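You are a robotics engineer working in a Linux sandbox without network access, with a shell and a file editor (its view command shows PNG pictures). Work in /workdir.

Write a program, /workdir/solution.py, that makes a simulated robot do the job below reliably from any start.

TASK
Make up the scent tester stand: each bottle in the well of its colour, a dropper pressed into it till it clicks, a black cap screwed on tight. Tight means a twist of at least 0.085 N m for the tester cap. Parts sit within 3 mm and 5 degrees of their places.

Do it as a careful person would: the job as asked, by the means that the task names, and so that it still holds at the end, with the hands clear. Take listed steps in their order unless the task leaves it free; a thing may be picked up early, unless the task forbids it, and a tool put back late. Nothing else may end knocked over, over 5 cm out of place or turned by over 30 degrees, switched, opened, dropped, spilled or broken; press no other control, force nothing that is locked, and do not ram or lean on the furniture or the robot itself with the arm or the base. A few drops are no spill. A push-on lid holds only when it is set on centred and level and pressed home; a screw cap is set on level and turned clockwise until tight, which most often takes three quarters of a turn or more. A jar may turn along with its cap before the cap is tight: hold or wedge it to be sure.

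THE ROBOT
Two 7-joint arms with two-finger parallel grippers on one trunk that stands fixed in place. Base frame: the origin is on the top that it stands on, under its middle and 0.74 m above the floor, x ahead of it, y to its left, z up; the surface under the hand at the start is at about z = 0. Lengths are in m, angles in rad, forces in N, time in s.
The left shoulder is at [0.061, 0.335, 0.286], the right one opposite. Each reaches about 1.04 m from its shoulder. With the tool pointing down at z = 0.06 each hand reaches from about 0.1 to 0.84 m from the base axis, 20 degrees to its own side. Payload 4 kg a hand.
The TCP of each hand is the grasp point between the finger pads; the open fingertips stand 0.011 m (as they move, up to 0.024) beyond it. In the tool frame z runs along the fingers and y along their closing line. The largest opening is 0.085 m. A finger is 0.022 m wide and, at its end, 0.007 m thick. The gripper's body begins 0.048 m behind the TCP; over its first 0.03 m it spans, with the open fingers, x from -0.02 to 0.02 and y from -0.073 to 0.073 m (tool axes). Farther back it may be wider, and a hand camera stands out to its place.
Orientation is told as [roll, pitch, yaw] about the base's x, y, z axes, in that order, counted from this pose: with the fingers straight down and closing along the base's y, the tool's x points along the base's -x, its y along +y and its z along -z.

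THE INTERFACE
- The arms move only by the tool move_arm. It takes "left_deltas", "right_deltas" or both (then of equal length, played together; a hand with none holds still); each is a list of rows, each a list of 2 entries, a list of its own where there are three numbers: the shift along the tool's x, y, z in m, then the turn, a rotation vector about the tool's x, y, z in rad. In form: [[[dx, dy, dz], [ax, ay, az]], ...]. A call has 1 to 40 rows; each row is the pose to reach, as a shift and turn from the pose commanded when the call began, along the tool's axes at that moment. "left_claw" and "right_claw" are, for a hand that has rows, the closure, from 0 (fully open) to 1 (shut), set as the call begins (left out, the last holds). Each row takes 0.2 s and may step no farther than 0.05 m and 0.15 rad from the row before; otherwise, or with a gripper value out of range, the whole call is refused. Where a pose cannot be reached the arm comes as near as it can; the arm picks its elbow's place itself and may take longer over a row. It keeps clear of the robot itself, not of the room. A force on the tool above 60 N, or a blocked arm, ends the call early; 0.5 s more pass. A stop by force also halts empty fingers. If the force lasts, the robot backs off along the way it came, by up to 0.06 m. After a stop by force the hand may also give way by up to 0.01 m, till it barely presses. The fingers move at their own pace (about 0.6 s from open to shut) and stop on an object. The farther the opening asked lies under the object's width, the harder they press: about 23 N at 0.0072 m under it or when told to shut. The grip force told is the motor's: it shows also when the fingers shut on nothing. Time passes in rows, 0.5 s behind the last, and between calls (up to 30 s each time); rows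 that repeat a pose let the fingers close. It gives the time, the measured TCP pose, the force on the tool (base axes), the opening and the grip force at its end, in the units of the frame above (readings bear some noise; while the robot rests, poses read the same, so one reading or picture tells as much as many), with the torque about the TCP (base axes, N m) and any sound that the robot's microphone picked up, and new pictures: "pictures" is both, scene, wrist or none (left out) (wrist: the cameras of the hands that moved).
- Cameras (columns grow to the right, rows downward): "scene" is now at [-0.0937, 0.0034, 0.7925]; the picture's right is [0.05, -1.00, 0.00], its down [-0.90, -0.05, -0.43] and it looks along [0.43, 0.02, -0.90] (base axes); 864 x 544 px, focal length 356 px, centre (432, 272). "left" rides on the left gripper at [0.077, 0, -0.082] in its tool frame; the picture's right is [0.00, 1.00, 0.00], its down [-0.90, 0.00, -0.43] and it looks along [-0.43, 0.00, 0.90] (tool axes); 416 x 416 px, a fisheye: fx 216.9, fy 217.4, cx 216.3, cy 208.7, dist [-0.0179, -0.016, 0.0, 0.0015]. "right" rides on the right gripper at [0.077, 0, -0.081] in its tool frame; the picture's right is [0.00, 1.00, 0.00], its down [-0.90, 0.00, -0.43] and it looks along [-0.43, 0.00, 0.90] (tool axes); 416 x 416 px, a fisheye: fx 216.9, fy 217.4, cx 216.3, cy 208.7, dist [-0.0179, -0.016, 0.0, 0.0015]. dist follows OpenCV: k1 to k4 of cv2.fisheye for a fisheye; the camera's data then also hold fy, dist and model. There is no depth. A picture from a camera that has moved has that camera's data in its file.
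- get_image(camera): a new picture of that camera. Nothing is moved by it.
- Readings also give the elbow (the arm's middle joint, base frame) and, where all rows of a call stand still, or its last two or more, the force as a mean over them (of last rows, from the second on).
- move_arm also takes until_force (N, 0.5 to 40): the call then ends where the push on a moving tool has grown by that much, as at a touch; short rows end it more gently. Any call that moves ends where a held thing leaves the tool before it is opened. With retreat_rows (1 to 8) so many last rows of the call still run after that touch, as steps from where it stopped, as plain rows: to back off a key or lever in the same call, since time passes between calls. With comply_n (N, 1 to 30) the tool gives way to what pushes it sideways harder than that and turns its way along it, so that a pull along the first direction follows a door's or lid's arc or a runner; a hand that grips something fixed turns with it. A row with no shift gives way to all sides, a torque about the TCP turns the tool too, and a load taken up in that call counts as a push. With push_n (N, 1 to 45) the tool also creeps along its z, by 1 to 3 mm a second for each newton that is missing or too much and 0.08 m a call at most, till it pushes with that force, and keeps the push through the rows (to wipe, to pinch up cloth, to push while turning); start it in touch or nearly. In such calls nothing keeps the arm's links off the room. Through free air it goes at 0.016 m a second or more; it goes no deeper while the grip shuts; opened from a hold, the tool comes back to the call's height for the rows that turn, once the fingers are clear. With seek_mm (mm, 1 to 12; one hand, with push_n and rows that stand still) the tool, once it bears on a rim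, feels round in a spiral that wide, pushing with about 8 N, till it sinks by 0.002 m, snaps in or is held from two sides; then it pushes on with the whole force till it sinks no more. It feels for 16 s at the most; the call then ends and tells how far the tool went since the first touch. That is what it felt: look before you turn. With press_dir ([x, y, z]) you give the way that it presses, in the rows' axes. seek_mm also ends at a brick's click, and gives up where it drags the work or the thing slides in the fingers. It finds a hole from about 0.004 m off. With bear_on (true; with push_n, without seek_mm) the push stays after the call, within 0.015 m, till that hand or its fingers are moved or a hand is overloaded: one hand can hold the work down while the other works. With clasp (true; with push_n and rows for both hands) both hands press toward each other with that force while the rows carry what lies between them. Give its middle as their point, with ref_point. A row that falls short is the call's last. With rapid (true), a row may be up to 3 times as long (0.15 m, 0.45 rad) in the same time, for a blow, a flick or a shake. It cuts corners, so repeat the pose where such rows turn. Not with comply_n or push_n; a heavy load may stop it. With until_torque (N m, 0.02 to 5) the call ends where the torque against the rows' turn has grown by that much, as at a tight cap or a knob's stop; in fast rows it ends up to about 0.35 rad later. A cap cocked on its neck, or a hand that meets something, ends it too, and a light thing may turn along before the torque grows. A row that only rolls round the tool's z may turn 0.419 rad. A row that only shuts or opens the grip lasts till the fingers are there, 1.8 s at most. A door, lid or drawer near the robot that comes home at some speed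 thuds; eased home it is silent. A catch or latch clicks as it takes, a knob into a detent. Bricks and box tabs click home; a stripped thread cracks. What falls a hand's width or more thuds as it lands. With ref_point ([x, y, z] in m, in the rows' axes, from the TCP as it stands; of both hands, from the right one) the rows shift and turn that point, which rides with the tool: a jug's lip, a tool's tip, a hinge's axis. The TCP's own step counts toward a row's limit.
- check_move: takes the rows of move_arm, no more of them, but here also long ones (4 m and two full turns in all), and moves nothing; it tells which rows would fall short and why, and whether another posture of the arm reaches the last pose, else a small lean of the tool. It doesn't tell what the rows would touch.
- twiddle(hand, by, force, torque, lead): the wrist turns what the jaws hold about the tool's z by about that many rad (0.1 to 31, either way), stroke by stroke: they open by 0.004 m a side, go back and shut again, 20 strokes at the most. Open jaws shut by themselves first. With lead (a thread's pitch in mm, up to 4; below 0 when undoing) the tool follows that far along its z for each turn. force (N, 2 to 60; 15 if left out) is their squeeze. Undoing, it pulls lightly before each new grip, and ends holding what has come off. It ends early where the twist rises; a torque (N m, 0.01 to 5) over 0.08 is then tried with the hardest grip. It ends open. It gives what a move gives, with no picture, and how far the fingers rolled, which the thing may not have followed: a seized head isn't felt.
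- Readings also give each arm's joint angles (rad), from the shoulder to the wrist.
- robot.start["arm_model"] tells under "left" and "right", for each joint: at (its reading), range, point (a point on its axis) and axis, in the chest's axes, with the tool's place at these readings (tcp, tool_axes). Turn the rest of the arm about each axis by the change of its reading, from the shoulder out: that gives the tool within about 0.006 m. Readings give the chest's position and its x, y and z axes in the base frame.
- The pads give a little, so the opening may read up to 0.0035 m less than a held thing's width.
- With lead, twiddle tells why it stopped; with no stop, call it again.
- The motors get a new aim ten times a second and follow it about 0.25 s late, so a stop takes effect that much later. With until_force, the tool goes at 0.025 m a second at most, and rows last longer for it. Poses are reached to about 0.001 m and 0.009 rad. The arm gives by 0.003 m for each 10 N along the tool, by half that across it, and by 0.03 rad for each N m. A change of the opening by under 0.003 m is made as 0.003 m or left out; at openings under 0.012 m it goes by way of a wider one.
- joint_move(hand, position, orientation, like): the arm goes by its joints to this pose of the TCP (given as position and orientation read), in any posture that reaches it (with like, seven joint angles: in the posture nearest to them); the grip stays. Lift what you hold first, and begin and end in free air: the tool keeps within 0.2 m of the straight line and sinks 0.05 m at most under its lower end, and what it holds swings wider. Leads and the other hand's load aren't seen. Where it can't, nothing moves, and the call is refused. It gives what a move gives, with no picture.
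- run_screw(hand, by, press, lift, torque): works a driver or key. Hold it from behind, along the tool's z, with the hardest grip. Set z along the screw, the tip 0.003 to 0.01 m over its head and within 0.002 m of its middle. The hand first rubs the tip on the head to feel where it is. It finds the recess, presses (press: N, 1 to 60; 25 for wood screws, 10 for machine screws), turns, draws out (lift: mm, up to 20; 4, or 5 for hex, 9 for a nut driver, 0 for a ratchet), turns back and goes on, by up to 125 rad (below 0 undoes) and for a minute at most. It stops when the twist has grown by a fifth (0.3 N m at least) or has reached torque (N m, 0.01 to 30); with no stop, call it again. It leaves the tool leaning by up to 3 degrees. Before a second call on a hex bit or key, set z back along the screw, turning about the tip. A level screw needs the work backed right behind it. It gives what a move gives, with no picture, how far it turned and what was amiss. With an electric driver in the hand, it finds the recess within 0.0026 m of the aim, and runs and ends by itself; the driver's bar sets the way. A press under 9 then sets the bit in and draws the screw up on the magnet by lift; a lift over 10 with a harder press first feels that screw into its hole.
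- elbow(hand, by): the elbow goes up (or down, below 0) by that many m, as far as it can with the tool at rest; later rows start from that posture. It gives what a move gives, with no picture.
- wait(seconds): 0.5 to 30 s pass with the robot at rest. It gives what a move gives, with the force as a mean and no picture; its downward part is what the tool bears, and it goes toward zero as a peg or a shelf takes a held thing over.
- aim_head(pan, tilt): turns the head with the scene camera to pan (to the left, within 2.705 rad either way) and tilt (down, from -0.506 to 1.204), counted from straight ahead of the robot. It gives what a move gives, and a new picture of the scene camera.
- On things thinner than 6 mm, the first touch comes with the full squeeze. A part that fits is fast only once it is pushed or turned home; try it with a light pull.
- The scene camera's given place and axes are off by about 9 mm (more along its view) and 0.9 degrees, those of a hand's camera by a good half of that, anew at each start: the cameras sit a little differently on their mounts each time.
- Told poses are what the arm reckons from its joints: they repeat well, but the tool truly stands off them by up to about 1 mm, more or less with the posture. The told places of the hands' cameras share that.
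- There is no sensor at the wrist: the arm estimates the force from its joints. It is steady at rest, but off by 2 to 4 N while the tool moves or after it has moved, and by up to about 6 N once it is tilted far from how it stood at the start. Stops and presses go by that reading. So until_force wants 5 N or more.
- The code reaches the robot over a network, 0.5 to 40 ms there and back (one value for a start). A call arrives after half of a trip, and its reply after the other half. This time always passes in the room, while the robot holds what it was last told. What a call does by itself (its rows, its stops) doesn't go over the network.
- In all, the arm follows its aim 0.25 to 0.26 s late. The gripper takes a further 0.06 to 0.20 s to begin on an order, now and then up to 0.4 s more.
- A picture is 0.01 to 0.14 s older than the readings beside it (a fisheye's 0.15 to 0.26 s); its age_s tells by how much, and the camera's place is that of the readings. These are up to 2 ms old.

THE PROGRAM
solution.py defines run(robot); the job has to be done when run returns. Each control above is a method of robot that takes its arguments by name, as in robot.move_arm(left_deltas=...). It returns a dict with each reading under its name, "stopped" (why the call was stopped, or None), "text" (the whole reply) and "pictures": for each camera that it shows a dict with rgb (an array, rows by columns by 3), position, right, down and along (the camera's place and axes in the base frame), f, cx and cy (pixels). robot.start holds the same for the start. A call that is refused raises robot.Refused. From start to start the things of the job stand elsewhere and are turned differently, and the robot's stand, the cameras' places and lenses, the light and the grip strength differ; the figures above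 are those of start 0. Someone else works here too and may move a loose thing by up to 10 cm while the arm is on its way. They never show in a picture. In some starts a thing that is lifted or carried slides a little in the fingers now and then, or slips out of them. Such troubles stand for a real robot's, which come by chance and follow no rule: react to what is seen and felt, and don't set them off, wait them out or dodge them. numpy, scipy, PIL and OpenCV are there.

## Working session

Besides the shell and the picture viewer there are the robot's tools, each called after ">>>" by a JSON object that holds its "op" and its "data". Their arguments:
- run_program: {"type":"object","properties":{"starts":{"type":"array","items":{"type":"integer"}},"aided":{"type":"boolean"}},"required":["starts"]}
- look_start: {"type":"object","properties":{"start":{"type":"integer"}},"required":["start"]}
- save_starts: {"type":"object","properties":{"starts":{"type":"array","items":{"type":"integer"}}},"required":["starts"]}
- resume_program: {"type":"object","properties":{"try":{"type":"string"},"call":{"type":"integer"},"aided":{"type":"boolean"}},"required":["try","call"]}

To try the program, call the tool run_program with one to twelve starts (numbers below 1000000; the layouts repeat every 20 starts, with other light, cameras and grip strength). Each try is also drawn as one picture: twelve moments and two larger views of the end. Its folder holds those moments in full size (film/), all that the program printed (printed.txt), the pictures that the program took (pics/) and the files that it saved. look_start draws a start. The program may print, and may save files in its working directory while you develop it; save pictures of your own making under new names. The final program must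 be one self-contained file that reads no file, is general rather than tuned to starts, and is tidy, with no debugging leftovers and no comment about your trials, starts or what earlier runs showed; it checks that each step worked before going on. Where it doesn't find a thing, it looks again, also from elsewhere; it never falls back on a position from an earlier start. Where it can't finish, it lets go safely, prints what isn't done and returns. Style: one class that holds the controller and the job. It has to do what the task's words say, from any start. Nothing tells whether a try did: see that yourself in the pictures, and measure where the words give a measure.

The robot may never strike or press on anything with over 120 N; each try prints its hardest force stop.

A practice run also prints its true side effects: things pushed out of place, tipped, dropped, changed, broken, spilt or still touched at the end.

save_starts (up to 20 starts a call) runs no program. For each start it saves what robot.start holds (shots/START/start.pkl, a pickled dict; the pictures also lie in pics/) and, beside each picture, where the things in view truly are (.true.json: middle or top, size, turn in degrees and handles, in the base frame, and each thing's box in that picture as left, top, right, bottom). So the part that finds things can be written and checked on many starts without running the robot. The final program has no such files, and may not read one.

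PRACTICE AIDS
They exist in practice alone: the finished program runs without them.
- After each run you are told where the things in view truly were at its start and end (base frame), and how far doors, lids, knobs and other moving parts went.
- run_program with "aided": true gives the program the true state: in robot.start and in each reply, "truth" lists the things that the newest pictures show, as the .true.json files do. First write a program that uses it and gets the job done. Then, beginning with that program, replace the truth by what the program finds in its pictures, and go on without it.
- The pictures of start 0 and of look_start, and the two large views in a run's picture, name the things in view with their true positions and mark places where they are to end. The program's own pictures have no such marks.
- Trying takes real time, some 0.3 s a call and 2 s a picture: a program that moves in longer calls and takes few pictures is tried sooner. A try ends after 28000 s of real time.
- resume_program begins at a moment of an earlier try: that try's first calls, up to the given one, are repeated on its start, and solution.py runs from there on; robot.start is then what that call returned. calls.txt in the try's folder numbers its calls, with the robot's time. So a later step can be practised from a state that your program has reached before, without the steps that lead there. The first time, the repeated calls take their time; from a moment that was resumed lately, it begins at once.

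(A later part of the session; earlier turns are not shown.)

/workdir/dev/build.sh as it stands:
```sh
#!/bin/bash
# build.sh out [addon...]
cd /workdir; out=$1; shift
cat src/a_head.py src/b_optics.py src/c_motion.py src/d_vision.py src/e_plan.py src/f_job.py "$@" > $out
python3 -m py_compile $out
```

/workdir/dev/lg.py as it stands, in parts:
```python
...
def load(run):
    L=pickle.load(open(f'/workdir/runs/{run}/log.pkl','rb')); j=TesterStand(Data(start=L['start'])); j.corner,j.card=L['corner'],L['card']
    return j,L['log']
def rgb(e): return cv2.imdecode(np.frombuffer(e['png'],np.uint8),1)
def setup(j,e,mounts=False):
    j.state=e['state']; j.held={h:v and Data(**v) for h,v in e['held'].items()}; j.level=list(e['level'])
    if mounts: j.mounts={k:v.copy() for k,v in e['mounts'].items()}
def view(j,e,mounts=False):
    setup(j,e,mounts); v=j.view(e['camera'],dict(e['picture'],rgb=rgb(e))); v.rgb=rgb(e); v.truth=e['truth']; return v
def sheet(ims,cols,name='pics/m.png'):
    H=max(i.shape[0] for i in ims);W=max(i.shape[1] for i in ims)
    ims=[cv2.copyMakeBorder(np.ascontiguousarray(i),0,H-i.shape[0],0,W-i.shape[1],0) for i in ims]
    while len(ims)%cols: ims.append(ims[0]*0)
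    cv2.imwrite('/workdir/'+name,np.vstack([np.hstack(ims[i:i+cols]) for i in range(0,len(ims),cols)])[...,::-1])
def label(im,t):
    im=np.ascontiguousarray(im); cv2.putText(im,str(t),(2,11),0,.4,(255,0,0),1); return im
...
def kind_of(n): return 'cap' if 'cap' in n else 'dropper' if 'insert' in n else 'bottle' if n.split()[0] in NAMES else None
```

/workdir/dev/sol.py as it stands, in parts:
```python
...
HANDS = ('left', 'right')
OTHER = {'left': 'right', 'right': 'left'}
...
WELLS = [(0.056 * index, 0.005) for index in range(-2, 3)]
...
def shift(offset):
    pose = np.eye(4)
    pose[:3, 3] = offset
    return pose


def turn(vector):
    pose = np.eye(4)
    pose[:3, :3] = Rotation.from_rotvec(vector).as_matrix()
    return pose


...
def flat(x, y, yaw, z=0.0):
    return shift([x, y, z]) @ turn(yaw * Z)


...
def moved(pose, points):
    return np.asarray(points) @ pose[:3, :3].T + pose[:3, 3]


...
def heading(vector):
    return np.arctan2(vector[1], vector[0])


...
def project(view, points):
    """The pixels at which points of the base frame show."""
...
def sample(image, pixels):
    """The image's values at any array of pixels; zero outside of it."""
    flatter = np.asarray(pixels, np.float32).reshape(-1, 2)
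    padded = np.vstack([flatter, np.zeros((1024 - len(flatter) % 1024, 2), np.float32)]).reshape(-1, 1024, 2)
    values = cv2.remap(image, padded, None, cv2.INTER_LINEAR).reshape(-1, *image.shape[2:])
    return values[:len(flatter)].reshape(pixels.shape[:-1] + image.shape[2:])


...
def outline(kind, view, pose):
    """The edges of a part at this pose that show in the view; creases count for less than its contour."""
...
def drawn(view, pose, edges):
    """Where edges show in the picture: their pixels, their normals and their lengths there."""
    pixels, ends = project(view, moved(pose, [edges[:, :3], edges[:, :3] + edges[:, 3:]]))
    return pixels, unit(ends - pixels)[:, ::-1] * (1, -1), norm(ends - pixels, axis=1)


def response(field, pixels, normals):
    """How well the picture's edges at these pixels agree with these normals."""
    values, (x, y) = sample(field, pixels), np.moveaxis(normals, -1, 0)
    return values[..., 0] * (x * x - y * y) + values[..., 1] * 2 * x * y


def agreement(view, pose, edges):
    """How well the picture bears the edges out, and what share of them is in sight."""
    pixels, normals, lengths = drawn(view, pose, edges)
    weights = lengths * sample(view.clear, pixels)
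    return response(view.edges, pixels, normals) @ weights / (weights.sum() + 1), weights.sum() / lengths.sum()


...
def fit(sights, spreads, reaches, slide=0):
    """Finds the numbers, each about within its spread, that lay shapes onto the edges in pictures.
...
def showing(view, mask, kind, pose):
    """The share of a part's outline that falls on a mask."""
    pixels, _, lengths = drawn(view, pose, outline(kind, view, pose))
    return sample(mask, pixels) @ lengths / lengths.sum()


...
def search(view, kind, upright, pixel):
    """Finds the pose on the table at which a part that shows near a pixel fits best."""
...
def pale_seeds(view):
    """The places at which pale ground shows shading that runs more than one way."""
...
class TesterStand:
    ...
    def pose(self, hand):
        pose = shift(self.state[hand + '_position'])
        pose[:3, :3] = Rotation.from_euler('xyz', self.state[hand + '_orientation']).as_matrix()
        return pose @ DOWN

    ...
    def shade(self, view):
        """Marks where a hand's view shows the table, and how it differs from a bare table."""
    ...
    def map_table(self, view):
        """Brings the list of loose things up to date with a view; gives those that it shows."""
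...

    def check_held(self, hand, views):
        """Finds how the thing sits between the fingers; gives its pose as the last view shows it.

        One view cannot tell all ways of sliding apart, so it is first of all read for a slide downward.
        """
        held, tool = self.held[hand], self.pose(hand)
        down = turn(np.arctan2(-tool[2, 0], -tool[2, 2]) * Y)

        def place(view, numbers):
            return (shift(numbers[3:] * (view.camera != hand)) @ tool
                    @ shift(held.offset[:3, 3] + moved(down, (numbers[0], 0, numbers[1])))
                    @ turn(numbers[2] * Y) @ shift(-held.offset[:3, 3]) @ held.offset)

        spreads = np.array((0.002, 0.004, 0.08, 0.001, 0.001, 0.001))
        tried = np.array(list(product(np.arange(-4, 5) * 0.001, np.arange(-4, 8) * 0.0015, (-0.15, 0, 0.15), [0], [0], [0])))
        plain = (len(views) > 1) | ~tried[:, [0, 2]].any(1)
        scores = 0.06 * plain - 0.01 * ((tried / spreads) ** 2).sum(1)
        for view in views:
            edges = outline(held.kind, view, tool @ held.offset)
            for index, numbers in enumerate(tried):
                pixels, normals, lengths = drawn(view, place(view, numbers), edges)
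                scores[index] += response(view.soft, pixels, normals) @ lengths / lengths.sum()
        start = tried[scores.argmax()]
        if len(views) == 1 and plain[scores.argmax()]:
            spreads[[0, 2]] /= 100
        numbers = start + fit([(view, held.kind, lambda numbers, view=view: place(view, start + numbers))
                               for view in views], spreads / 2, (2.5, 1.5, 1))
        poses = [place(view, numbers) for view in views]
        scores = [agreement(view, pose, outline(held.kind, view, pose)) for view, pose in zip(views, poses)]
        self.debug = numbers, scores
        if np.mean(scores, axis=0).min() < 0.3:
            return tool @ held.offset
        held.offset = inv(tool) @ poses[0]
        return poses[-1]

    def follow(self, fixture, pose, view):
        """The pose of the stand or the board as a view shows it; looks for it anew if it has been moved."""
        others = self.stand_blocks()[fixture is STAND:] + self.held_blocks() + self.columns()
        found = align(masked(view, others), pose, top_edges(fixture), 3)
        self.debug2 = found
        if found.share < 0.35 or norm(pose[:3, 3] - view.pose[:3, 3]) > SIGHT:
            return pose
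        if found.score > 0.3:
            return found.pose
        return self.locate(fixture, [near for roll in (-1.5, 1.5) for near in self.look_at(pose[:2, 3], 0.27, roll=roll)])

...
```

```bash
cd /workdir && awk '$1>495 && $1<556' runs/012_start4/trace.txt | grep -v "swing\|PLAN\|go_on" | cut -c1-260; echo; awk '$1>590 && $1<690' runs/012_start9/trace.txt | grep -v "swing\|PLAN\|go_on" | cut -c1-200 | head -42
```

```text
  495.9    glide<reach<pick l dt 1.6 [0.2896, -0.077, 0.1808] w 0.0112 F [3.3, 0.1, -0.6] q [1.19, 0.49, -0.01, 1.67, 0.26, 0.99, 1.48]   
  497.0 LOOK 76 left pick
  497.0 HELD left dropper 1 change [-0.3, 0.0, -1.2] turn 0.0 err [-215.7, 181.6, 117.3] tilt 102.3 0 score [[0.51, 0.77]]
  507.3    set_opening<hand_over<advance r dt 0.9 [0.39, -0.1397, 0.2239] w 0.0285 F [2.4, -3.8, -2.1] q [-0.1, 0.32, -0.02, 2.13, -0.95, 1.04, 0.74]   
  508.3 LOOK 77 left hand_over
  509.5 LOOK 78 right hand_over
  509.5 HELD left dropper 2 change [-0.2, -0.0, 0.8] turn 2.4 err [-225.7, -53.7, -122.6] tilt 42.5 0 score [[0.65, 0.79], [0.5, 0.38]]
  510.7    glide<reach<hand_over r dt 1.2 [0.3898, -0.1097, 0.197] w 0.0285 F [1.0, -3.4, -1.6] q [-0.02, 0.36, -0.06, 2.16, -1.01, 0.9, 0.74]   
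  512.0    glide<feel_to<hand_over r dt 1.3 [0.3911, -0.0972, 0.182] w 0.0285 F [0.6, -3.8, -0.9] q [0.01, 0.4, -0.08, 2.17, -1.04, 0.84, 0.74]  {'until_force': 10.0} 
  513.1    set_opening<hand_over<advance r dt 1.1 [0.3904, -0.097, 0.1822] w 0.0128 F [0.3, -3.4, -0.4] q [0.01, 0.39, -0.08, 2.17, -1.04, 0.84, 0.75]   
  514.2    set_opening<let_go<hand_over l dt 1.1 [0.3899, -0.0556, 0.1648] w 0.0275 F [-1.6, -1.4, 2.9] q [0.45, 0.51, -0.03, 2.09, -1.42, 0.68, 2.33]   
  515.5    glide<reach<hand_over l dt 1.3 [0.3904, -0.0053, 0.2145] w 0.0275 F [-2.6, -1.0, 1.3] q [0.36, 0.37, 0.04, 2.09, -1.21, 0.81, 2.18]   
  516.5 LOOK 79 right hand_over
  517.7 LOOK 80 left hand_over
  517.7 HELD right dropper 2 change [-1.0, 0.0, 0.1] turn -2.6 err [55.0, -134.7, 219.2] tilt 42.1 0 score [[0.46, 0.69], [0.37, 0.36]]
  527.2 LOOK 81 right line_up
  527.2 HELD right dropper 1 change [0.0, 0.0, -0.2] turn -0.0 err [44.7, -29.2, 67.0] tilt 0.1 0 score [[0.51, 0.7]]
  529.5 LOOK 82 right line_up
  529.5 HELD right dropper 1 change [0.0, 0.0, -0.1] turn -0.0 err [46.3, -28.8, 36.6] tilt 0.1 0 score [[0.49, 0.7]]
  530.5 AIM dropper dropper insert well 4 miss [0.2, 56.1] tilt 0
  532.6    glide<lower<lower r dt 2.1 [0.4444, 0.1105, 0.1213] w 0.0128 F [0.9, -1.4, -0.2] q [0.85, 0.78, 0.0, 1.29, -0.02, 1.02, 0.22]  {'until_force': 7.0} ['stopped in row 2 (right hand): the force on the tool changed by as much as was asked; the commanded
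  533.6    glide<lower<lower r dt 1.0 [0.444, 0.1104, 0.1211] w 0.0128 F [0.9, -1.2, 0.4] q [0.85, 0.78, 0.0, 1.3, -0.02, 1.01, 0.22]  {'until_force': 7.0} ['stopped in row 1 (right hand): the force on the tool changed by as much as was asked; the commanded po
  550.7    press<lower<lower r dt 17.1 [0.4439, 0.1112, 0.1211] w 0.0125 F [-1.8, -1.8, 8.2] q [0.84, 0.78, -0.01, 1.31, -0.01, 1.0, 0.22]  {'push_n': 10.0, 'seek_mm': 4.0} ['the right tool went since the first touch: [-0.0003, 0.0, -0.0001]']
  550.7 LOWERED dropper height 6.3
  550.7 SETBACK RuntimeError('the dropper does not go into its place') ['advance', 'insert', 'lower', 'lower']
  551.6    glide<rise<recover r dt 0.9 [0.4433, 0.1105, 0.1742] w 0.0125 F [0.2, -0.9, -0.1] q [0.84, 0.73, -0.01, 1.23, -0.01, 1.15, 0.21]   
  555.0 LOOK 83 right line_up
  555.0 HELD right dropper 1 change [-0.0, -0.0, 0.2] turn -0.0 err [24.0, -48.5, 65.9] tilt 0.0 0 score [[0.5, 0.68]]

  591.0 LOOK 97 right close_in
  593.1 PICK dropper dropper insert well None err [24.8, -196.5, -504.4] clues [-21.38, -32.85, -8.56] yaw -123 72.0
  595.0    glide<feel_to<pick r dt 1.9 [0.3949, -0.2187, 0.0273] w 0.0275 F [1.2, -0.4, -1.2] q [0.43, 0.61, 0.16, 2.16, -0.23, 0.39, 0.9]  {'until_force': 10.0} 
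  595.9    set_opening<pick<pick r dt 0.9 [0.3948, -0.2184, 0.0271] w 0.0112 F [0.8, -0.3, -0.8] q [0.43, 0.61, 0.16, 2.16, -0.23, 0.39, 0.9]   
  597.5    glide<reach<pick r dt 1.6 [0.3949, -0.2174, 0.1811] w 0.0112 F [0.4, -1.5, -0.6] q [0.53, 0.27, 0.25, 2.0, -0.07, 0.88, 0.76]   
  598.5 LOOK 98 right pick
  598.5 HELD right dropper 1 change [-0.0, 0.0, -2.2] turn -0.0 err [499.7, -194.0, 68.1] tilt 102.3 0 score [[0.61, 0.41]]
  611.2    set_opening<hand_over<advance l dt 0.9 [0.39, 0.0654, 0.2173] w 0.0284 F [-1.2, -1.2, 0.4] q [0.06, 0.39, -0.0, 2.18, -1.21, 0.98, 0.87]   
  612.2 LOOK 99 right hand_over
  613.4 LOOK 100 left hand_over
  613.4 HELD right dropper 2 change [-2.6, -0.0, 0.8] turn -8.8 err [-121.9, -101.1, 273.3] tilt 42.6 0 score [[0.56, 0.46], [0.68, 0.38]]
  614.6    glide<reach<hand_over l dt 1.2 [0.3897, 0.032, 0.1999] w 0.0284 F [-1.9, -0.3, 0.5] q [0.24, 0.37, -0.02, 2.12, -1.12, 0.81, 0.62]   
  615.9    glide<feel_to<hand_over l dt 1.3 [0.3883, 0.019, 0.1839] w 0.0284 F [-2.0, -0.2, -0.2] q [0.26, 0.41, -0.05, 2.14, -1.19, 0.75, 0.68]  {'until_force': 10.0} 
  617.0    set_opening<hand_over<advance l dt 1.1 [0.3893, 0.0203, 0.1853] w 0.0092 F [-1.9, 2.0, 1.2] q [0.26, 0.41, -0.04, 2.14, -1.19, 0.75, 0.68]   
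  618.1    set_opening<hand_over<advance l dt 1.1 [0.3891, 0.0193, 0.1842] w 0.0279 F [-2.4, 0.4, 0.6] q [0.26, 0.41, -0.04, 2.14, -1.19, 0.75, 0.68]   
  618.8    glide<reach<hand_over l dt 0.7 [0.389, 0.0329, 0.2001] w 0.0279 F [-1.5, -1.2, 0.1] q [0.24, 0.37, -0.02, 2.13, -1.13, 0.8, 0.63]   
  620.0    glide<feel_to<hand_over l dt 1.2 [0.3895, 0.0197, 0.1866] w 0.0279 F [-2.1, -0.4, -0.6] q [0.26, 0.4, -0.04, 2.13, -1.17, 0.75, 0.65]  {'until_force': 10.0} 
  621.1    set_opening<hand_over<advance l dt 1.1 [0.3899, 0.0209, 0.1878] w 0.0048 F [-0.7, 1.9, 3.4] q [0.26, 0.4, -0.04, 2.13, -1.17, 0.75, 0.65]   
  622.0    set_opening<hand_over<advance l dt 0.9 [0.3895, 0.0201, 0.1869] w 0.0279 F [0.0, -0.4, 1.3] q [0.26, 0.4, -0.04, 2.13, -1.17, 0.75, 0.65]   
  622.0 SETBACK RuntimeError('the left hand got no proper hold on the dropper') ['advance', 'hand_over']
  623.0    glide<recover<persist l dt 1.0 [0.3893, 0.0606, 0.2313] w 0.0279 F [-2.0, -1.8, 0.9] q [0.2, 0.28, 0.02, 2.1, -1.01, 0.9, 0.54]   
  632.8 LOOK 101 right hand_over
  634.0 LOOK 102 left hand_over
  634.0 HELD right dropper 2 change [-1.2, 0.0, 1.7] turn 1.0 err [-143.8, -100.4, 263.0] tilt 47.8 0 score [[0.68, 0.41], [0.4, 0.57]]
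  635.2    glide<reach<hand_over l dt 1.2 [0.3888, 0.0349, 0.1942] w 0.0279 F [-1.2, 0.1, -0.9] q [0.14, 0.42, -0.07, 2.17, -1.25, 0.84, 0.82]   
  636.5    glide<feel_to<hand_over l dt 1.3 [0.3893, 0.0194, 0.1816] w 0.0279 F [-1.6, -0.1, -0.1] q [0.17, 0.46, -0.09, 2.17, -1.31, 0.8, 0.86]  {'until_force': 10.0} 
  637.8    set_opening<hand_over<advance l dt 1.3 [0.3898, 0.0202, 0.183] w 0.0048 F [-3.3, 1.4, 3.9] q [0.17, 0.46, -0.09, 2.17, -1.31, 0.8, 0.86]   
  638.9    set_opening<hand_over<advance l dt 1.1 [0.3896, 0.0191, 0.181] w 0.0279 F [-2.1, -0.5, 0.3] q [0.17, 0.46, -0.09, 2.17, -1.31, 0.8, 0.86]   
  639.6    glide<reach<hand_over l dt 0.7 [0.3899, 0.0344, 0.1955] w 0.0279 F [-1.6, -1.4, 0.8] q [0.14, 0.42, -0.07, 2.17, -1.25, 0.84, 0.82]   
  640.9    glide<feel_to<hand_over l dt 1.3 [0.3893, 0.0214, 0.1825] w 0.0279 F [-2.3, 0.2, -0.4] q [0.16, 0.46, -0.09, 2.17, -1.3, 0.8, 0.86]  {'until_force': 10.0} 
  642.0    set_opening<hand_over<advance l dt 1.1 [0.3892, 0.0214, 0.1829] w 0.0048 F [-1.9, 0.3, 2.3] q [0.16, 0.46, -0.09, 2.17, -1.3, 0.8, 0.86]   
  642.9    set_opening<hand_over<advance l dt 0.9 [0.3892, 0.0217, 0.1825] w 0.0279 F [-1.8, -0.2, 1.1] q [0.16, 0.46, -0.09, 2.17, -1.3, 0.8, 0.86]   
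  642.9 SETBACK RuntimeError('the left hand got no proper hold on the dropper') ['advance', 'hand_over']
  643.8    glide<recover<persist l dt 0.9 [0.3889, 0.0669, 0.223] w 0.0279 F [-1.4, -1.0, -0.4] q [0.07, 0.35, -0.03, 2.15, -1.13, 0.94, 0.74]   
  653.7 LOOK 103 right hand_over
  654.9 LOOK 104 left hand_over
  654.9 HELD right dropper 2 change [1.7, -0.0, -1.3] turn 1.0 err [-90.1, -101.2, 207.2] tilt 48.4 0 score [[0.69, 0.39], [0.4, 0.46]]
  656.1    glide<reach<hand_over l dt 1.2 [0.3892, 0.1114, 0.1937] w 0.0279 F [-2.0, -0.9, -0.6] q [-0.09, 0.42, -0.06, 2.19, -1.1, 0.96, 0.9]   
  657.4    glide<feel_to<hand_over l dt 1.3 [0.3904, 0.0959, 0.1817] w 0.0279 F [-2.4, 0.3, 0.9] q [-0.06, 0.45, -0.09, 2.2, -1.16, 0.9, 0.92]  {'until_force': 10.0} 
  658.5    set_opening<hand_over<advance l dt 1.1 [0.3907, 0.0977, 0.1822] w 0.0048 F [-1.9, 2.6, 3.4] q [-0.06, 0.45, -0.09, 2.2, -1.16, 0.91, 0.92]   
  659.4    set_opening<hand_over<advance l dt 0.9 [0.3908, 0.0958, 0.1814] w 0.0279 F [-1.6, -1.6, 0.4] q [-0.07, 0.46, -0.09, 2.2, -1.16, 0.91, 0.94]   
  660.1    glide<reach<hand_over l dt 0.7 [0.3893, 0.1115, 0.1946] w 0.0279 F [-2.7, -1.2, 0.9] q [-0.09, 0.42, -0.07, 2.19, -1.1, 0.96, 0.89]   
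```

```bash
cd /workdir/dev && cat >> lg.py <<'EOF'
def restore(j,e):
    """state of the job as it was at a logged look (new logs)"""
    setup(j,e,True); j.stand,j.board,j.tags,j.card=e['stand'],e['board'],e['tags'],e['card']; j.things=[Data(**t) for t in e['things']]
    return j.shade(view(j,e,True))
EOF
python3 - <<'EOF'
from lg import *
ims=[]
j,L=load('012_start3')
for i in (90,91,92,82): ims.append(label(rgb(L[i]),i))
j,L=load('012_start9')
k=[i for i,e in enumerate(L) if 596<e['state']['t']<620]; print(k)
for i in k[-4:]: ims.append(label(rgb(L[i]),i))
sheet(ims,4)
EOF
```

```text
[98, 99, 100]
```

View /workdir/pics/m.png

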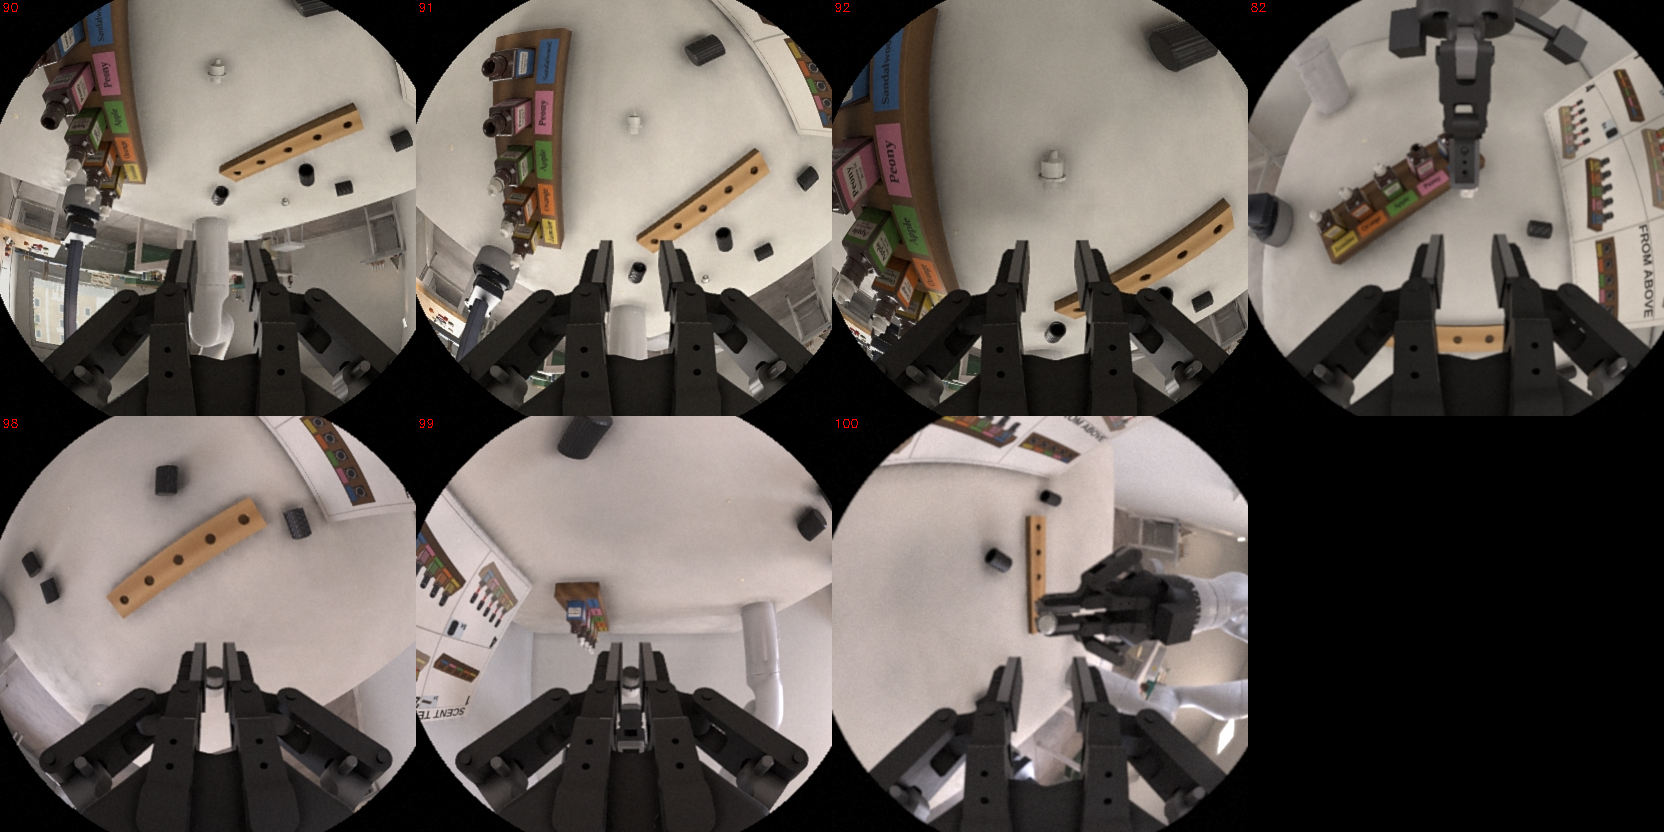

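```bash
cd /workdir/dev && cat > t_a.py <<'EOF'
from lg import *
np.set_printoptions(precision=2,suppress=True,linewidth=200)
j,L=load('012_start3')
for i in (90,91,92):
    v=restore(j,L[i]); t=min([t for t in v.truth if 'insert' in t['name']],key=lambda t:norm(np.array(t['centre'])[:2]-(.39,-.02))); c=np.array(t['centre']); u=project(v,c)
    th=min(j.things,key=lambda t:norm(t.pose[:3,3]-c)); print(i,t['centre'],u,th.kind,th.pose[:3,3]*1e3,th.distance, j.board[:2,3],np.degrees(heading(j.board[:3,0])))
    j.map_table(v); print('  free',sample(v.free,u),'table',sample(v.table,u),'seeds',np.array(pale_seeds(v)).tolist())
    s=search(v,'dropper',False,u); print('  ',s.worth,s.sure,s.lead,s.pose[:3,3]*1e3, showing(v,v.free,'dropper',s.pose))
    s=search(v,'dropper',False,project(v,th.pose[:3,3])); print('  ',s.worth,s.sure,s.pose[:3,3]*1e3,showing(v,v.free,'dropper',th.pose))
j,L=load('012_start9')
for i in range(96,105):
    e=L[i]; setup(j,e); tool=j.pose('right'); t=min([t for t in e['truth'] if 'insert' in t['name']],key=lambda t:norm(np.array(t['centre'])-moved(tool,.02*Z)))
    print(i,moved(inv(tool),t['centre'])*1e3,t['tilt'],e['held']['right'] and e['held']['right']['offset'][:3,3]*1e3)
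EOF
python3 t_a.py; grep -A3 "LOOK 97" ../runs/012_start9/trace.txt | cut -c1-200
```

```text
90 [0.393, -0.016, 0.008] [216.74  70.72] dropper [379.85 -29.25   7.6 ] inf [ 0.38 -0.16] 0.022410263339253007
  free 0.0 table 1.0 seeds [[147, 113]]
   0.16923150400082188 0.5006794353734043 0.01955849 [391.16 -14.37   7.6 ] 0.0787677862430354
   0.15442026244634194 0.5491461568131455 [390.22 -17.73   7.6 ] 0.6157829164468717
91 [0.393, -0.016, 0.008] [217.54 122.84] dropper [393.47 -15.38   7.6 ] 0.20995487211299876 [ 0.38 -0.16] -0.04933504820794584
  free 0.0 table 1.0 seeds [[35, 149]]
   0.1322485871913829 0.5180387047846969 0.076385856 [392.91 -17.19   7.6 ] 0.06301041140870406
   0.09565962411249238 0.699269243736487 [394.44 -15.33   7.6 ] 0.0
92 [0.393, -0.016, 0.008] [220.25 170.41] dropper [393.26 -15.97   7.6 ] 0.24412700544111676 [ 0.38 -0.16] -0.031061293450591658
  free 0.0 table 1.0 seeds [[312, 31], [125, 231]]
   0.15660314858520472 0.5101358596675734 0.18071824 [390.12 -15.33   7.6 ] 0.18181197160175183
   0.13181148498358103 0.5085769368193479 [390.09 -15.38   7.6 ] 0.0
96 [-51.44   1.47 165.71] 102 None
97 [-25.25   0.79  51.89] 102 None
98 [-19.01  -0.81  18.79] 100 [-18.43   0.    20.41]
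99 [-17.98  -1.09  18.27] 50 [-18.45   0.    18.2 ]
100 [-17.98  -1.09  18.27] 50 [-18.45   0.    18.2 ]
101 [-18.45  -0.22  17.8 ] 50 [-21.07   0.    19.01]
102 [-18.45  -0.22  17.8 ] 50 [-21.07   0.    19.01]
103 [-16.96  -0.55  18.36] 53 [-22.25   0.    20.74]
104 [-16.96  -0.55  18.36] 53 [-22.25   0.    20.74]
  591.0 LOOK 97 right close_in
  591.0 PLAN dropper [0.386, -0.233, 0.008] right well 4 cost -0.05 lean 0 open 0.028 pass True off [-0.0184, 0.0, 0.0204]
  593.1    glide<reach<go_on r dt 2.1 [0.3967, -0.217, 0.0611] w 0.0275 F [0.3, -0.9, -0.8] q [0.47, 0.52, 0.2, 2.15, -0.21, 0.48, 0.88]   
  593.1 PICK dropper dropper insert well None err [24.8, -196.5, -504.4] clues [-21.38, -32.85, -8.56] yaw -123 72.0
```

```bash
cd /workdir && python3 - <<'EOF'
s=open('src/d_vision.py').read()
i=s.index("    def check_held("); k=s.index("    def follow(")
s=s[:i]+'''    def check_held(self, hand, views):
        """Finds how far the thing has slid between the fingers; gives its pose as the last view shows it.

        One view cannot tell all ways of sliding apart, so it is first of all read for a slide downward.
        """
        held, tool = self.held[hand], self.pose(hand)
        down = turn(np.arctan2(-tool[2, 0], -tool[2, 2]) * Y)

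        def place(view, numbers):
            return (shift(numbers[2:] * (view.camera != hand)) @ tool
                    @ shift(moved(down, (numbers[0], 0, numbers[1]))) @ held.offset)

        spreads = np.array((0.002, 0.004, 0.001, 0.001, 0.001))
        tried = np.array(list(product(np.arange(-4, 5) * 0.001, np.arange(-4, 8) * 0.0015, [0], [0], [0])))
        plain = (len(views) > 1) | (tried[:, 0] == 0)
        scores = 0.06 * plain - 0.01 * ((tried / spreads) ** 2).sum(1)
        for view in views:
            edges = outline(held.kind, view, tool @ held.offset)
            for index, numbers in enumerate(tried):
                pixels, normals, lengths = drawn(view, place(view, numbers), edges)
                scores[index] += response(view.soft, pixels, normals) @ lengths / lengths.sum()
        start = tried[scores.argmax()]
        if len(views) == 1 and plain[scores.argmax()]:
            spreads[0] /= 100
        numbers = start + fit([(view, held.kind, lambda numbers, view=view: place(view, start + numbers))
                               for view in views], spreads / 2, (2.5, 1.5, 1))
        poses = [place(view, numbers) for view in views]
        scores = [agreement(view, pose, outline(held.kind, view, pose)) for view, pose in zip(views, poses)]
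        self.debug = numbers, scores
        if np.mean(scores, axis=0).min() < 0.3:
            return tool @ held.offset
        held.offset = inv(tool) @ poses[0]
        return poses[-1]

'''+s[k:]
open('src/d_vision.py','w').write(s)
EOF
dev/build.sh dev/sol.py; cd dev; cat > t_prep2.py <<'EOF'
"""cache held sequences (cropped views)"""
from lg import *
out=[]
for r in sys.argv[1:]:
    j,L=load(r); seq=None
    for i,e in enumerate(L):
        hs=[h for h in HANDS if e['held'][h]]
        if not hs: seq=None; continue
        h=hs[0]
        if e['tag']=='set_down': seq=None; continue
        if e['tag']=='hand_over' and e['camera']==h: continue
        if e['tag'] not in('pick','hand_over','line_up'): continue
        I=[i] if e['camera']==h else [i-1,i]
        if seq is None or seq.hand!=h:
            seq=Data(run=r[4:],hand=h,held=dict(e['held'][h]),steps=[]); out.append(seq)
        V=[]
        for k in I:
            v=restore(j,L[k]); want=j.pose(h)@e['held'][h]['offset']; u=project(v,want[:3,3]); o=np.int32(u).clip(90,325)-90; sl=(slice(o[1],o[1]+181),slice(o[0],o[0]+181))
            V.append(Data(camera=v.camera,pose=v.pose,dist=v.dist,focal=v.focal,centre=v.centre-o,**{a:np.ascontiguousarray(getattr(v,a)[sl]) for a in('edges','soft','clear','rgb','grey')}))
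        t=min([t for t in e['truth'] if kind_of(t['name'])==seq.held['kind']] or [None],key=lambda t:t and norm(np.array(t['centre'])-want[:3,3]))
        true=np.array(t['centre']) if t and norm(t['centre']-want[:3,3])<.02 else np.full(3,np.nan)
        seq.steps.append(Data(i=i,tag=e['tag'],views=V,state=e['state'],true=true,tilt=t and t['tilt']))
pickle.dump(out,open(f'/tmp/held_{sys.argv[1]}.pkl','wb'))
EOF
export OMP_NUM_THREADS=1; (python3 t_prep2.py 012_start{2,3,4,5} & python3 t_prep2.py 012_start{6,7,8,9}; wait)
cat > t_held2.py <<'EOF'
from lg import *
import collections,glob
np.set_printoptions(precision=1,suppress=True,linewidth=200)
S=[s for f in sorted(glob.glob('/tmp/held_*.pkl')) for s in pickle.load(open(f,'rb'))]
j,_=load('012_start2'); R=collections.defaultdict(list)
for s in S:
    held=Data(**s.held); nominal=held.offset.copy(); j.held={s.hand:held,OTHER[s.hand]:None}
    for n,st in enumerate(s.steps[:3]):
        j.state=st.state; tool=j.pose(s.hand); true=moved(inv(tool),st.true); prior=held.offset[:3,3].copy()
        pose=j.check_held(s.hand,st.views)
        key=(held.kind,st.tag,'giver' if held.passable else 'taker',int(np.sign(nominal[0,3])) if held.passable else 0)
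        R[key].append(np.r_[(true-nominal[:3,3]),(true-held.offset[:3,3]),true-moved(inv(tool),pose[:3,3]),np.mean(j.debug[1],0)[0]/1e3]*1e3)
        e=R[key][-1]
        if len(sys.argv)>1 and (abs(e[3])>1.8 or abs(e[5])>2.5): print(s.run,st.i,key,e)
for k in sorted(R):
    A=np.array(R[k]); print(k,len(A)); print('    mean',np.nanmean(A,0),'\n    sd  ',np.nanstd(A,0),'\n    max ',np.nanmax(abs(A),0), 'min score %.2f'%A[:,-1].min())
EOF
python3 t_held2.py v
```

```text
start2 128 ('cap', 'pick', 'giver', 1) [ 2.1 -0.1 -0.1  2.1 -0.1 -0.8  2.1 -0.1 -0.8  1.1]
start2 138 ('cap', 'pick', 'giver', 1) [ 1.9 -0.1 -0.7  1.9 -0.1 -0.5  1.9 -0.1 -0.5  1.1]
start3 34 ('bottle', 'pick', 'taker', 0) [ 2.2  0.9  0.3  2.2  0.9 -0.8  2.2  0.9 -0.8  0.6]
start4 56 ('dropper', 'pick', 'giver', -1) [ 0.7 -0.7 -0.9 -0.1 -0.7  2.5 -0.1 -0.7  2.5  0.3]
start4 105 ('dropper', 'hand_over', 'taker', 0) [-0.5 -0.4 -0.7  2.1 -0.4 -1.8  2.2 -0.3 -1.6  0.4]
start4 106 ('dropper', 'line_up', 'taker', 0) [-0.9 -0.3 -1.4  1.6 -0.3 -2.7  1.6 -0.3 -2.7  0.5]
start4 107 ('dropper', 'line_up', 'taker', 0) [-0.5  0.1 -0.6  2.1  0.1 -2.1  2.1  0.1 -2.1  0.5]
start5 28 ('bottle', 'pick', 'taker', 0) [ 1.8  0.1  0.6  1.8  0.1 -0.5  1.8  0.1 -0.5  0.6]
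start5 36 ('bottle', 'line_up', 'taker', 0) [ 1.9 -0.  -0.5  1.9 -0.  -0.2  1.9 -0.  -0.2  0.7]
start6 46 ('dropper', 'pick', 'giver', -1) [-1.2  0.5  0.5 -1.7  0.5  2.8 -1.7  0.5  2.8  0.6]
start6 48 ('dropper', 'hand_over', 'giver', -1) [-0.2  0.1  0.   2.   0.1 -0.4  2.   0.2 -0.2  0.5]
start6 129 ('cap', 'pick', 'giver', 1) [ 1.9 -0.3  0.3  1.9 -0.3  0.5  1.9 -0.3  0.5  1.2]
start7 41 ('bottle', 'line_up', 'taker', 0) [ 1.3 -0.5  0.1  2.2 -0.5 -1.5  2.2 -0.5 -1.5  0.4]
start9 36 ('bottle', 'line_up', 'taker', 0) [ 1.8  0.  -0.2  1.9  0.   0.1  1.9  0.   0.1  0.7]
start9 100 ('dropper', 'hand_over', 'giver', -1) [ 0.5 -1.1 -2.1  2.1 -1.1 -1.1  2.4 -1.8 -1.1  0.6]
start9 102 ('dropper', 'hand_over', 'giver', -1) [-0.  -0.2 -2.6  2.8 -0.2 -2.9  3.  -0.7 -2.7  0.5]
start9 109 ('dropper', 'pick', 'giver', -1) [-0.3 -0.1 -0.8 -1.3 -0.1  3.4 -1.3 -0.1  3.4  0.4]
('bottle', 'hand_over', 'giver', 1) 1
    mean [-1.4  0.  -1.4 -1.   0.  -0.3 -0.7  0.4  0.1  0.7] 
    sd   [0. 0. 0. 0. 0. 0. 0. 0. 0. 0.] 
    max  [1.4 0.  1.4 1.  0.  0.3 0.7 0.4 0.1 0.7] min score 0.71
('bottle', 'hand_over', 'taker', 0) 1
    mean [-0.3  0.5  0.6 -0.2  0.5  0.9 -0.2  0.6  1.   0.6] 
    sd   [0. 0. 0. 0. 0. 0. 0. 0. 0. 0.] 
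    max  [0.3 0.5 0.6 0.2 0.5 0.9 0.2 0.6 1.  0.6] min score 0.65
('bottle', 'line_up', 'taker', 0) 80
    mean [0.5 0.  0.1 0.6 0.  0.4 0.6 0.  0.4 0.6] 
    sd   [0.7 0.4 0.9 0.7 0.4 0.9 0.7 0.4 0.9 0.1] 
    max  [1.9 1.1 4.5 2.2 1.1 2.1 2.2 1.1 2.1 0.7] min score 0.24
('bottle', 'pick', 'giver', 1) 1
    mean [-0.  -0.5 -0.8 -0.  -0.5  0.7 -0.  -0.5  0.7  0.7] 
    sd   [0. 0. 0. 0. 0. 0. 0. 0. 0. 0.] 
    max  [0.  0.5 0.8 0.  0.5 0.7 0.  0.5 0.7 0.7] min score 0.72
('bottle', 'pick', 'taker', 0) 40
    mean [ 0.5 -0.1  0.   0.5 -0.1  0.4  0.5 -0.1  0.4  0.7] 
    sd   [0.7 0.4 0.6 0.7 0.4 0.7 0.7 0.4 0.7 0.1] 
    max  [2.2 1.2 1.1 2.2 1.2 1.4 2.2 1.2 1.4 0.8] min score 0.30
('cap', 'hand_over', 'giver', -1) 11
    mean [-0.1  0.1 -0.1 -0.1  0.1  0.3 -0.2 -0.1  0.3  0.9] 
    sd   [0.8 0.3 0.6 0.6 0.3 0.7 0.5 0.4 0.8 0.1] 
    max  [1.4 0.7 1.  1.1 0.7 1.9 1.1 0.7 2.  1. ] min score 0.61
('cap', 'hand_over', 'giver', 1) 24
    mean [ 0.6 -0.  -0.1  0.6 -0.   0.3  0.6 -0.   0.   1. ] 
    sd   [0.6 0.3 0.6 0.6 0.3 0.3 0.5 0.3 0.4 0.1] 
    max  [1.6 0.6 1.1 1.5 0.6 1.  1.5 0.8 1.  1.2] min score 0.73
('cap', 'hand_over', 'taker', 0) 35
    mean [-0.1  0.  -0.3  0.2  0.  -0.6  0.1  0.1 -0.5  1. ] 
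    sd   [0.5 0.4 0.7 0.3 0.4 0.4 0.4 0.5 0.5 0.1] 
    max  [1.4 0.9 1.4 0.7 0.9 1.4 1.  1.1 1.6 1.2] min score 0.67
('cap', 'line_up', 'taker', 0) 70
    mean [ 0.1 -0.1 -0.1  0.4 -0.1 -0.5  0.4 -0.1 -0.5  0.7] 
    sd   [0.8 0.4 0.6 0.5 0.4 0.5 0.5 0.4 0.5 0.2] 
    max  [2.4 1.1 1.9 1.6 1.1 1.6 1.6 1.1 1.6 1. ] min score 0.27
('cap', 'pick', 'giver', -1) 11
    mean [-0.4  0.   0.1 -0.4  0.   0.5 -0.4  0.   0.5  0.8] 
    sd   [0.7 0.4 0.6 0.6 0.4 0.8 0.6 0.4 0.8 0.2] 
    max  [1.2 0.8 1.4 1.2 0.8 2.1 1.2 0.8 2.1 1.1] min score 0.46
('cap', 'pick', 'giver', 1) 24
    mean [ 0.7  0.  -0.2  0.7  0.   0.2  0.7  0.   0.2  1.1] 
    sd   [0.8 0.3 0.4 0.8 0.3 0.6 0.8 0.3 0.6 0.1] 
    max  [2.1 0.8 1.1 2.1 0.8 1.3 2.1 0.8 1.3 1.3] min score 1.02
('cap', 'pick', 'taker', 0) 2
    mean [ 0.6  0.2 -0.7  0.2  0.2  1.1  0.2  0.2  1.1  1.1] 
    sd   [0.5 0.2 0.4 0.2 0.2 0.5 0.2 0.2 0.5 0.1] 
    max  [1.1 0.4 1.1 0.4 0.4 1.6 0.4 0.4 1.6 1.2] min score 1.01
('dropper', 'hand_over', 'giver', -1) 10
    mean [ 0.  -0.1 -1.2  1.5 -0.1 -0.5  1.5 -0.3 -0.5  0.6] 
    sd   [0.4 0.6 0.9 0.8 0.6 0.9 0.9 0.8 0.9 0.1] 
    max  [0.8 1.1 2.6 2.8 1.1 2.9 3.  1.8 2.7 0.8] min score 0.51
('dropper', 'hand_over', 'giver', 1) 33
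    mean [ 0.3  0.  -0.7  0.4  0.   0.   0.3 -0.1 -0.   0.6] 
    sd   [0.6 0.6 0.7 0.5 0.6 0.5 0.5 0.6 0.5 0.1] 
    max  [1.7 1.2 2.9 1.3 1.2 1.2 1.2 1.3 1.3 0.7] min score 0.36
('dropper', 'hand_over', 'taker', 0) 41
    mean [ 0.1 -0.1  0.3  0.5 -0.1  0.2  0.4 -0.1  0.2  0.5] 
    sd   [0.7 0.4 0.9 0.5 0.4 0.7 0.5 0.4 0.7 0.1] 
    max  [1.9 0.8 2.  2.1 0.8 1.9 2.2 0.9 1.8 0.8] min score 0.36
('dropper', 'line_up', 'taker', 0) 82
    mean [-0.   0.1  0.4  0.3  0.1  0.1  0.3  0.1  0.1  0.5] 
    sd   [0.8 0.6 1.  0.6 0.6 0.8 0.6 0.6 0.8 0.1] 
    max  [2.6 1.4 3.7 2.1 1.4 2.7 2.1 1.4 2.7 0.7] min score 0.26
('dropper', 'pick', 'giver', -1) 9
    mean [-0.  -0.3 -0.8 -0.4 -0.3  1.6 -0.4 -0.3  1.6  0.5] 
    sd   [0.7 0.5 0.6 0.7 0.5 1.  0.7 0.5 1.  0.1] 
    max  [1.2 0.8 1.7 1.7 0.8 3.4 1.7 0.8 3.4 0.7] min score 0.33
('dropper', 'pick', 'giver', 1) 33
    mean [ 0.3 -0.1 -0.7  0.4 -0.1 -0.2  0.4 -0.1 -0.2  0.4] 
    sd   [0.6 0.6 0.7 0.5 0.6 0.8 0.5 0.6 0.8 0.1] 
    max  [1.7 1.1 2.4 1.7 1.1 2.4 1.7 1.1 2.4 0.7] min score 0.16
('dropper', 'pick', 'taker', 0) 1
    mean [-0.5  0.4 -0.8 -0.5  0.4  0.5 -0.5  0.4  0.5  0.6] 
    sd   [0. 0. 0. 0. 0. 0. 0. 0. 0. 0.] 
    max  [0.5 0.4 0.8 0.5 0.4 0.5 0.5 0.4 0.5 0.6] min score 0.55
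```

```bash
cd /workdir/dev && cat > t_aim.py <<'EOF'
from lg import *
import re,collections
np.set_printoptions(precision=1,suppress=True,linewidth=200)
R=collections.defaultdict(list)
for r in sys.argv[1:]:
    j,L=load(r); T=open(f'../runs/{r}/trace.txt').read().split('\n'); look=None
    for n,l in enumerate(T):
        if ' LOOK ' in l: look=int(l.split()[2])
        if ' AIM ' in l:
            e=L[look]; setup(j,e); h=e['camera']; held=e['held'][h]; tool=j.pose(h); kind=held['kind']
            pos=lambda l:np.array(eval(re.search(r'\[[^\]]*\]',l).group()))
            k=max(i for i in range(n) if 'go_on' in T[i]); p=pos(T[k]); p2=pos(T[n+1])
            near=lambda kind,c:min([t for t in e['truth'] if kind_of(t['name'])==kind] or [dict(centre=[9,9,9],tilt=0)],key=lambda t:norm(np.array(t['centre'])-c))
            t=near(kind,(tool@held['offset'])[:3,3]); st=[s for e2 in L[:look+1] for s in e2['truth'] if 'stand' in s['name']][-1]
            target=moved(flat(*st['centre'][:2],np.radians(st['yaw'])),(*WELLS[held['well']],.049)); est=moved(e['stand'],(*WELLS[held['well']],.049))
            b=near('bottle',target)
            if kind!='bottle' and norm(b['centre']-target)<.005: target=np.array(b['centre'])
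            miss=tool[:3,:3].T@((np.array(t['centre'])+p-tool[:3,3]-target)*(1,1,0))*1e3; miss2=tool[:3,:3].T@((np.array(t['centre'])+p2-tool[:3,3]-target)*(1,1,0))*1e3
            rest=' '.join(T[n:n+9]).split('LOOK')[0]; hgt=re.search(r'LOWERED \w+ height (\S+)',rest).group(1)
            row=np.r_[miss[:2],miss2[:2],(tool[:3,:3].T@(est-target))[:2]*1e3,t['tilt'],float(hgt)]
            if norm(miss)<15: R[kind].append(row)
            if 'seek_mm' in rest or 'SETBACK' in rest or (norm(miss[:2])>2 and norm(miss)<15): print(r,look,kind,row,'seek' if 'seek_mm' in rest else '',re.findall(r'first touch: (\S+ \S+ \S+)',rest),'FAIL' if 'SETBACK' in rest else '')
for k,A in R.items():
    A=np.array(A); print(k,len(A),'mean',A.mean(0),'sd',A.std(0),'max',abs(A).max(0))
EOF
python3 t_aim.py 012_start{2,3,4,5,6,7,8,9}
```

```text
012_start3 74 dropper [-2.   1.  -1.9  0.5 -1.2 -0.2  2.   2.7]  [] 
012_start3 84 dropper [1.3 0.8 0.9 0.9 0.4 1.  8.  3.2]  [] FAIL
012_start3 86 dropper [ 0.5  1.   0.2  1.7  0.2  1.2 15.   1.8]  [] FAIL
012_start3 88 dropper [ 1.   1.1 -0.3  0.6 -0.2  1.  15.   1.7]  [] FAIL
012_start3 101 dropper [-1.8 -1.7 -0.9 -0.1 -1.4 -0.7  2.   2.4]  [] 
012_start4 24 bottle [ 2.2  0.1  1.1  0.2  0.5  0.2  0.  -0.4]  [] 
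012_start4 62 dropper [ 1.   0.9  1.9  1.1  0.6  0.1  6.  -0.5] seek ["[-0.0019, 0.0013, -0.0064]',"] 
012_start4 82 dropper [1.2 0.2 2.1 0.7 0.7 0.7 2.  6.3] seek ["[-0.0003, 0.0, -0.0001]']"] FAIL
012_start4 84 dropper [ 2.4  0.4  1.6 -0.7  1.4  0.1  3.   5.9] seek ["[-0.0005, -0.0009, -0.0001]']"] FAIL
012_start4 86 dropper [ 2.1  0.1  1.2 -0.6  1.1 -0.4  3.   6.9] seek ["[0.0005, -0.0008, 0.001]']"] FAIL
012_start4 107 dropper [ 1.8 -0.   2.9  0.5  0.9  0.1  5.  -0.5] seek ["[-0.0028, 0.0032, -0.0052]',"] 
012_start4 117 cap [ 2.4 -0.1  2.2  0.1  1.7 -0.2  1.  -0.9]  [] 
012_start5 36 bottle [ 2.5 -0.   1.2 -0.3  0.4 -0.2  0.   0.1]  [] 
012_start5 97 dropper [ 0.4 -2.2 -0.3 -0.7 -0.1 -0.7  6.  -0. ]  [] 
012_start5 107 cap [ 4.5 -1.8  4.9 -1.4  4.2 -1.8  1.  -0.6] seek ["[0.0032, -0.0007, -0.011]',"] 
012_start6 62 dropper [ 1.3 -0.2  2.3  0.   0.7  0.3  4.   2. ] seek ["[-0.004, -0.0031, -0.0048]',"] 
012_start6 95 dropper [0.8 0.8 1.5 0.8 0.7 0.9 2.  1.3] seek ["[-0.0042, -0.0014, -0.005]',"] 
012_start8 82 dropper [ 1.2 -1.9  1.3 -1.3  0.2 -1.4  0.   0.9]  [] 
bottle 40 mean [ 0.3 -0.1  0.1  0.  -0.2 -0.1  0.1  0.6] sd [0.9 0.6 0.7 0.5 0.5 0.4 0.3 0.9] max [2.5 1.3 1.4 1.2 1.2 1.1 1.  2.5]
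dropper 45 mean [ 0.5 -0.1  0.6  0.1  0.1 -0.1  3.5  1.7] sd [1.  0.8 1.  0.7 0.7 0.9 3.1 1.7] max [ 2.4  2.2  2.9  1.7  1.5  2.2 15.   6.9]
cap 35 mean [ 0.6  0.2  0.7  0.4  0.3  0.2  1.  -0.8] sd [0.9 0.7 1.  0.7 1.  0.6 0.4 0.3] max [4.5 1.8 4.9 1.5 4.2 1.8 2.  1.7]
```

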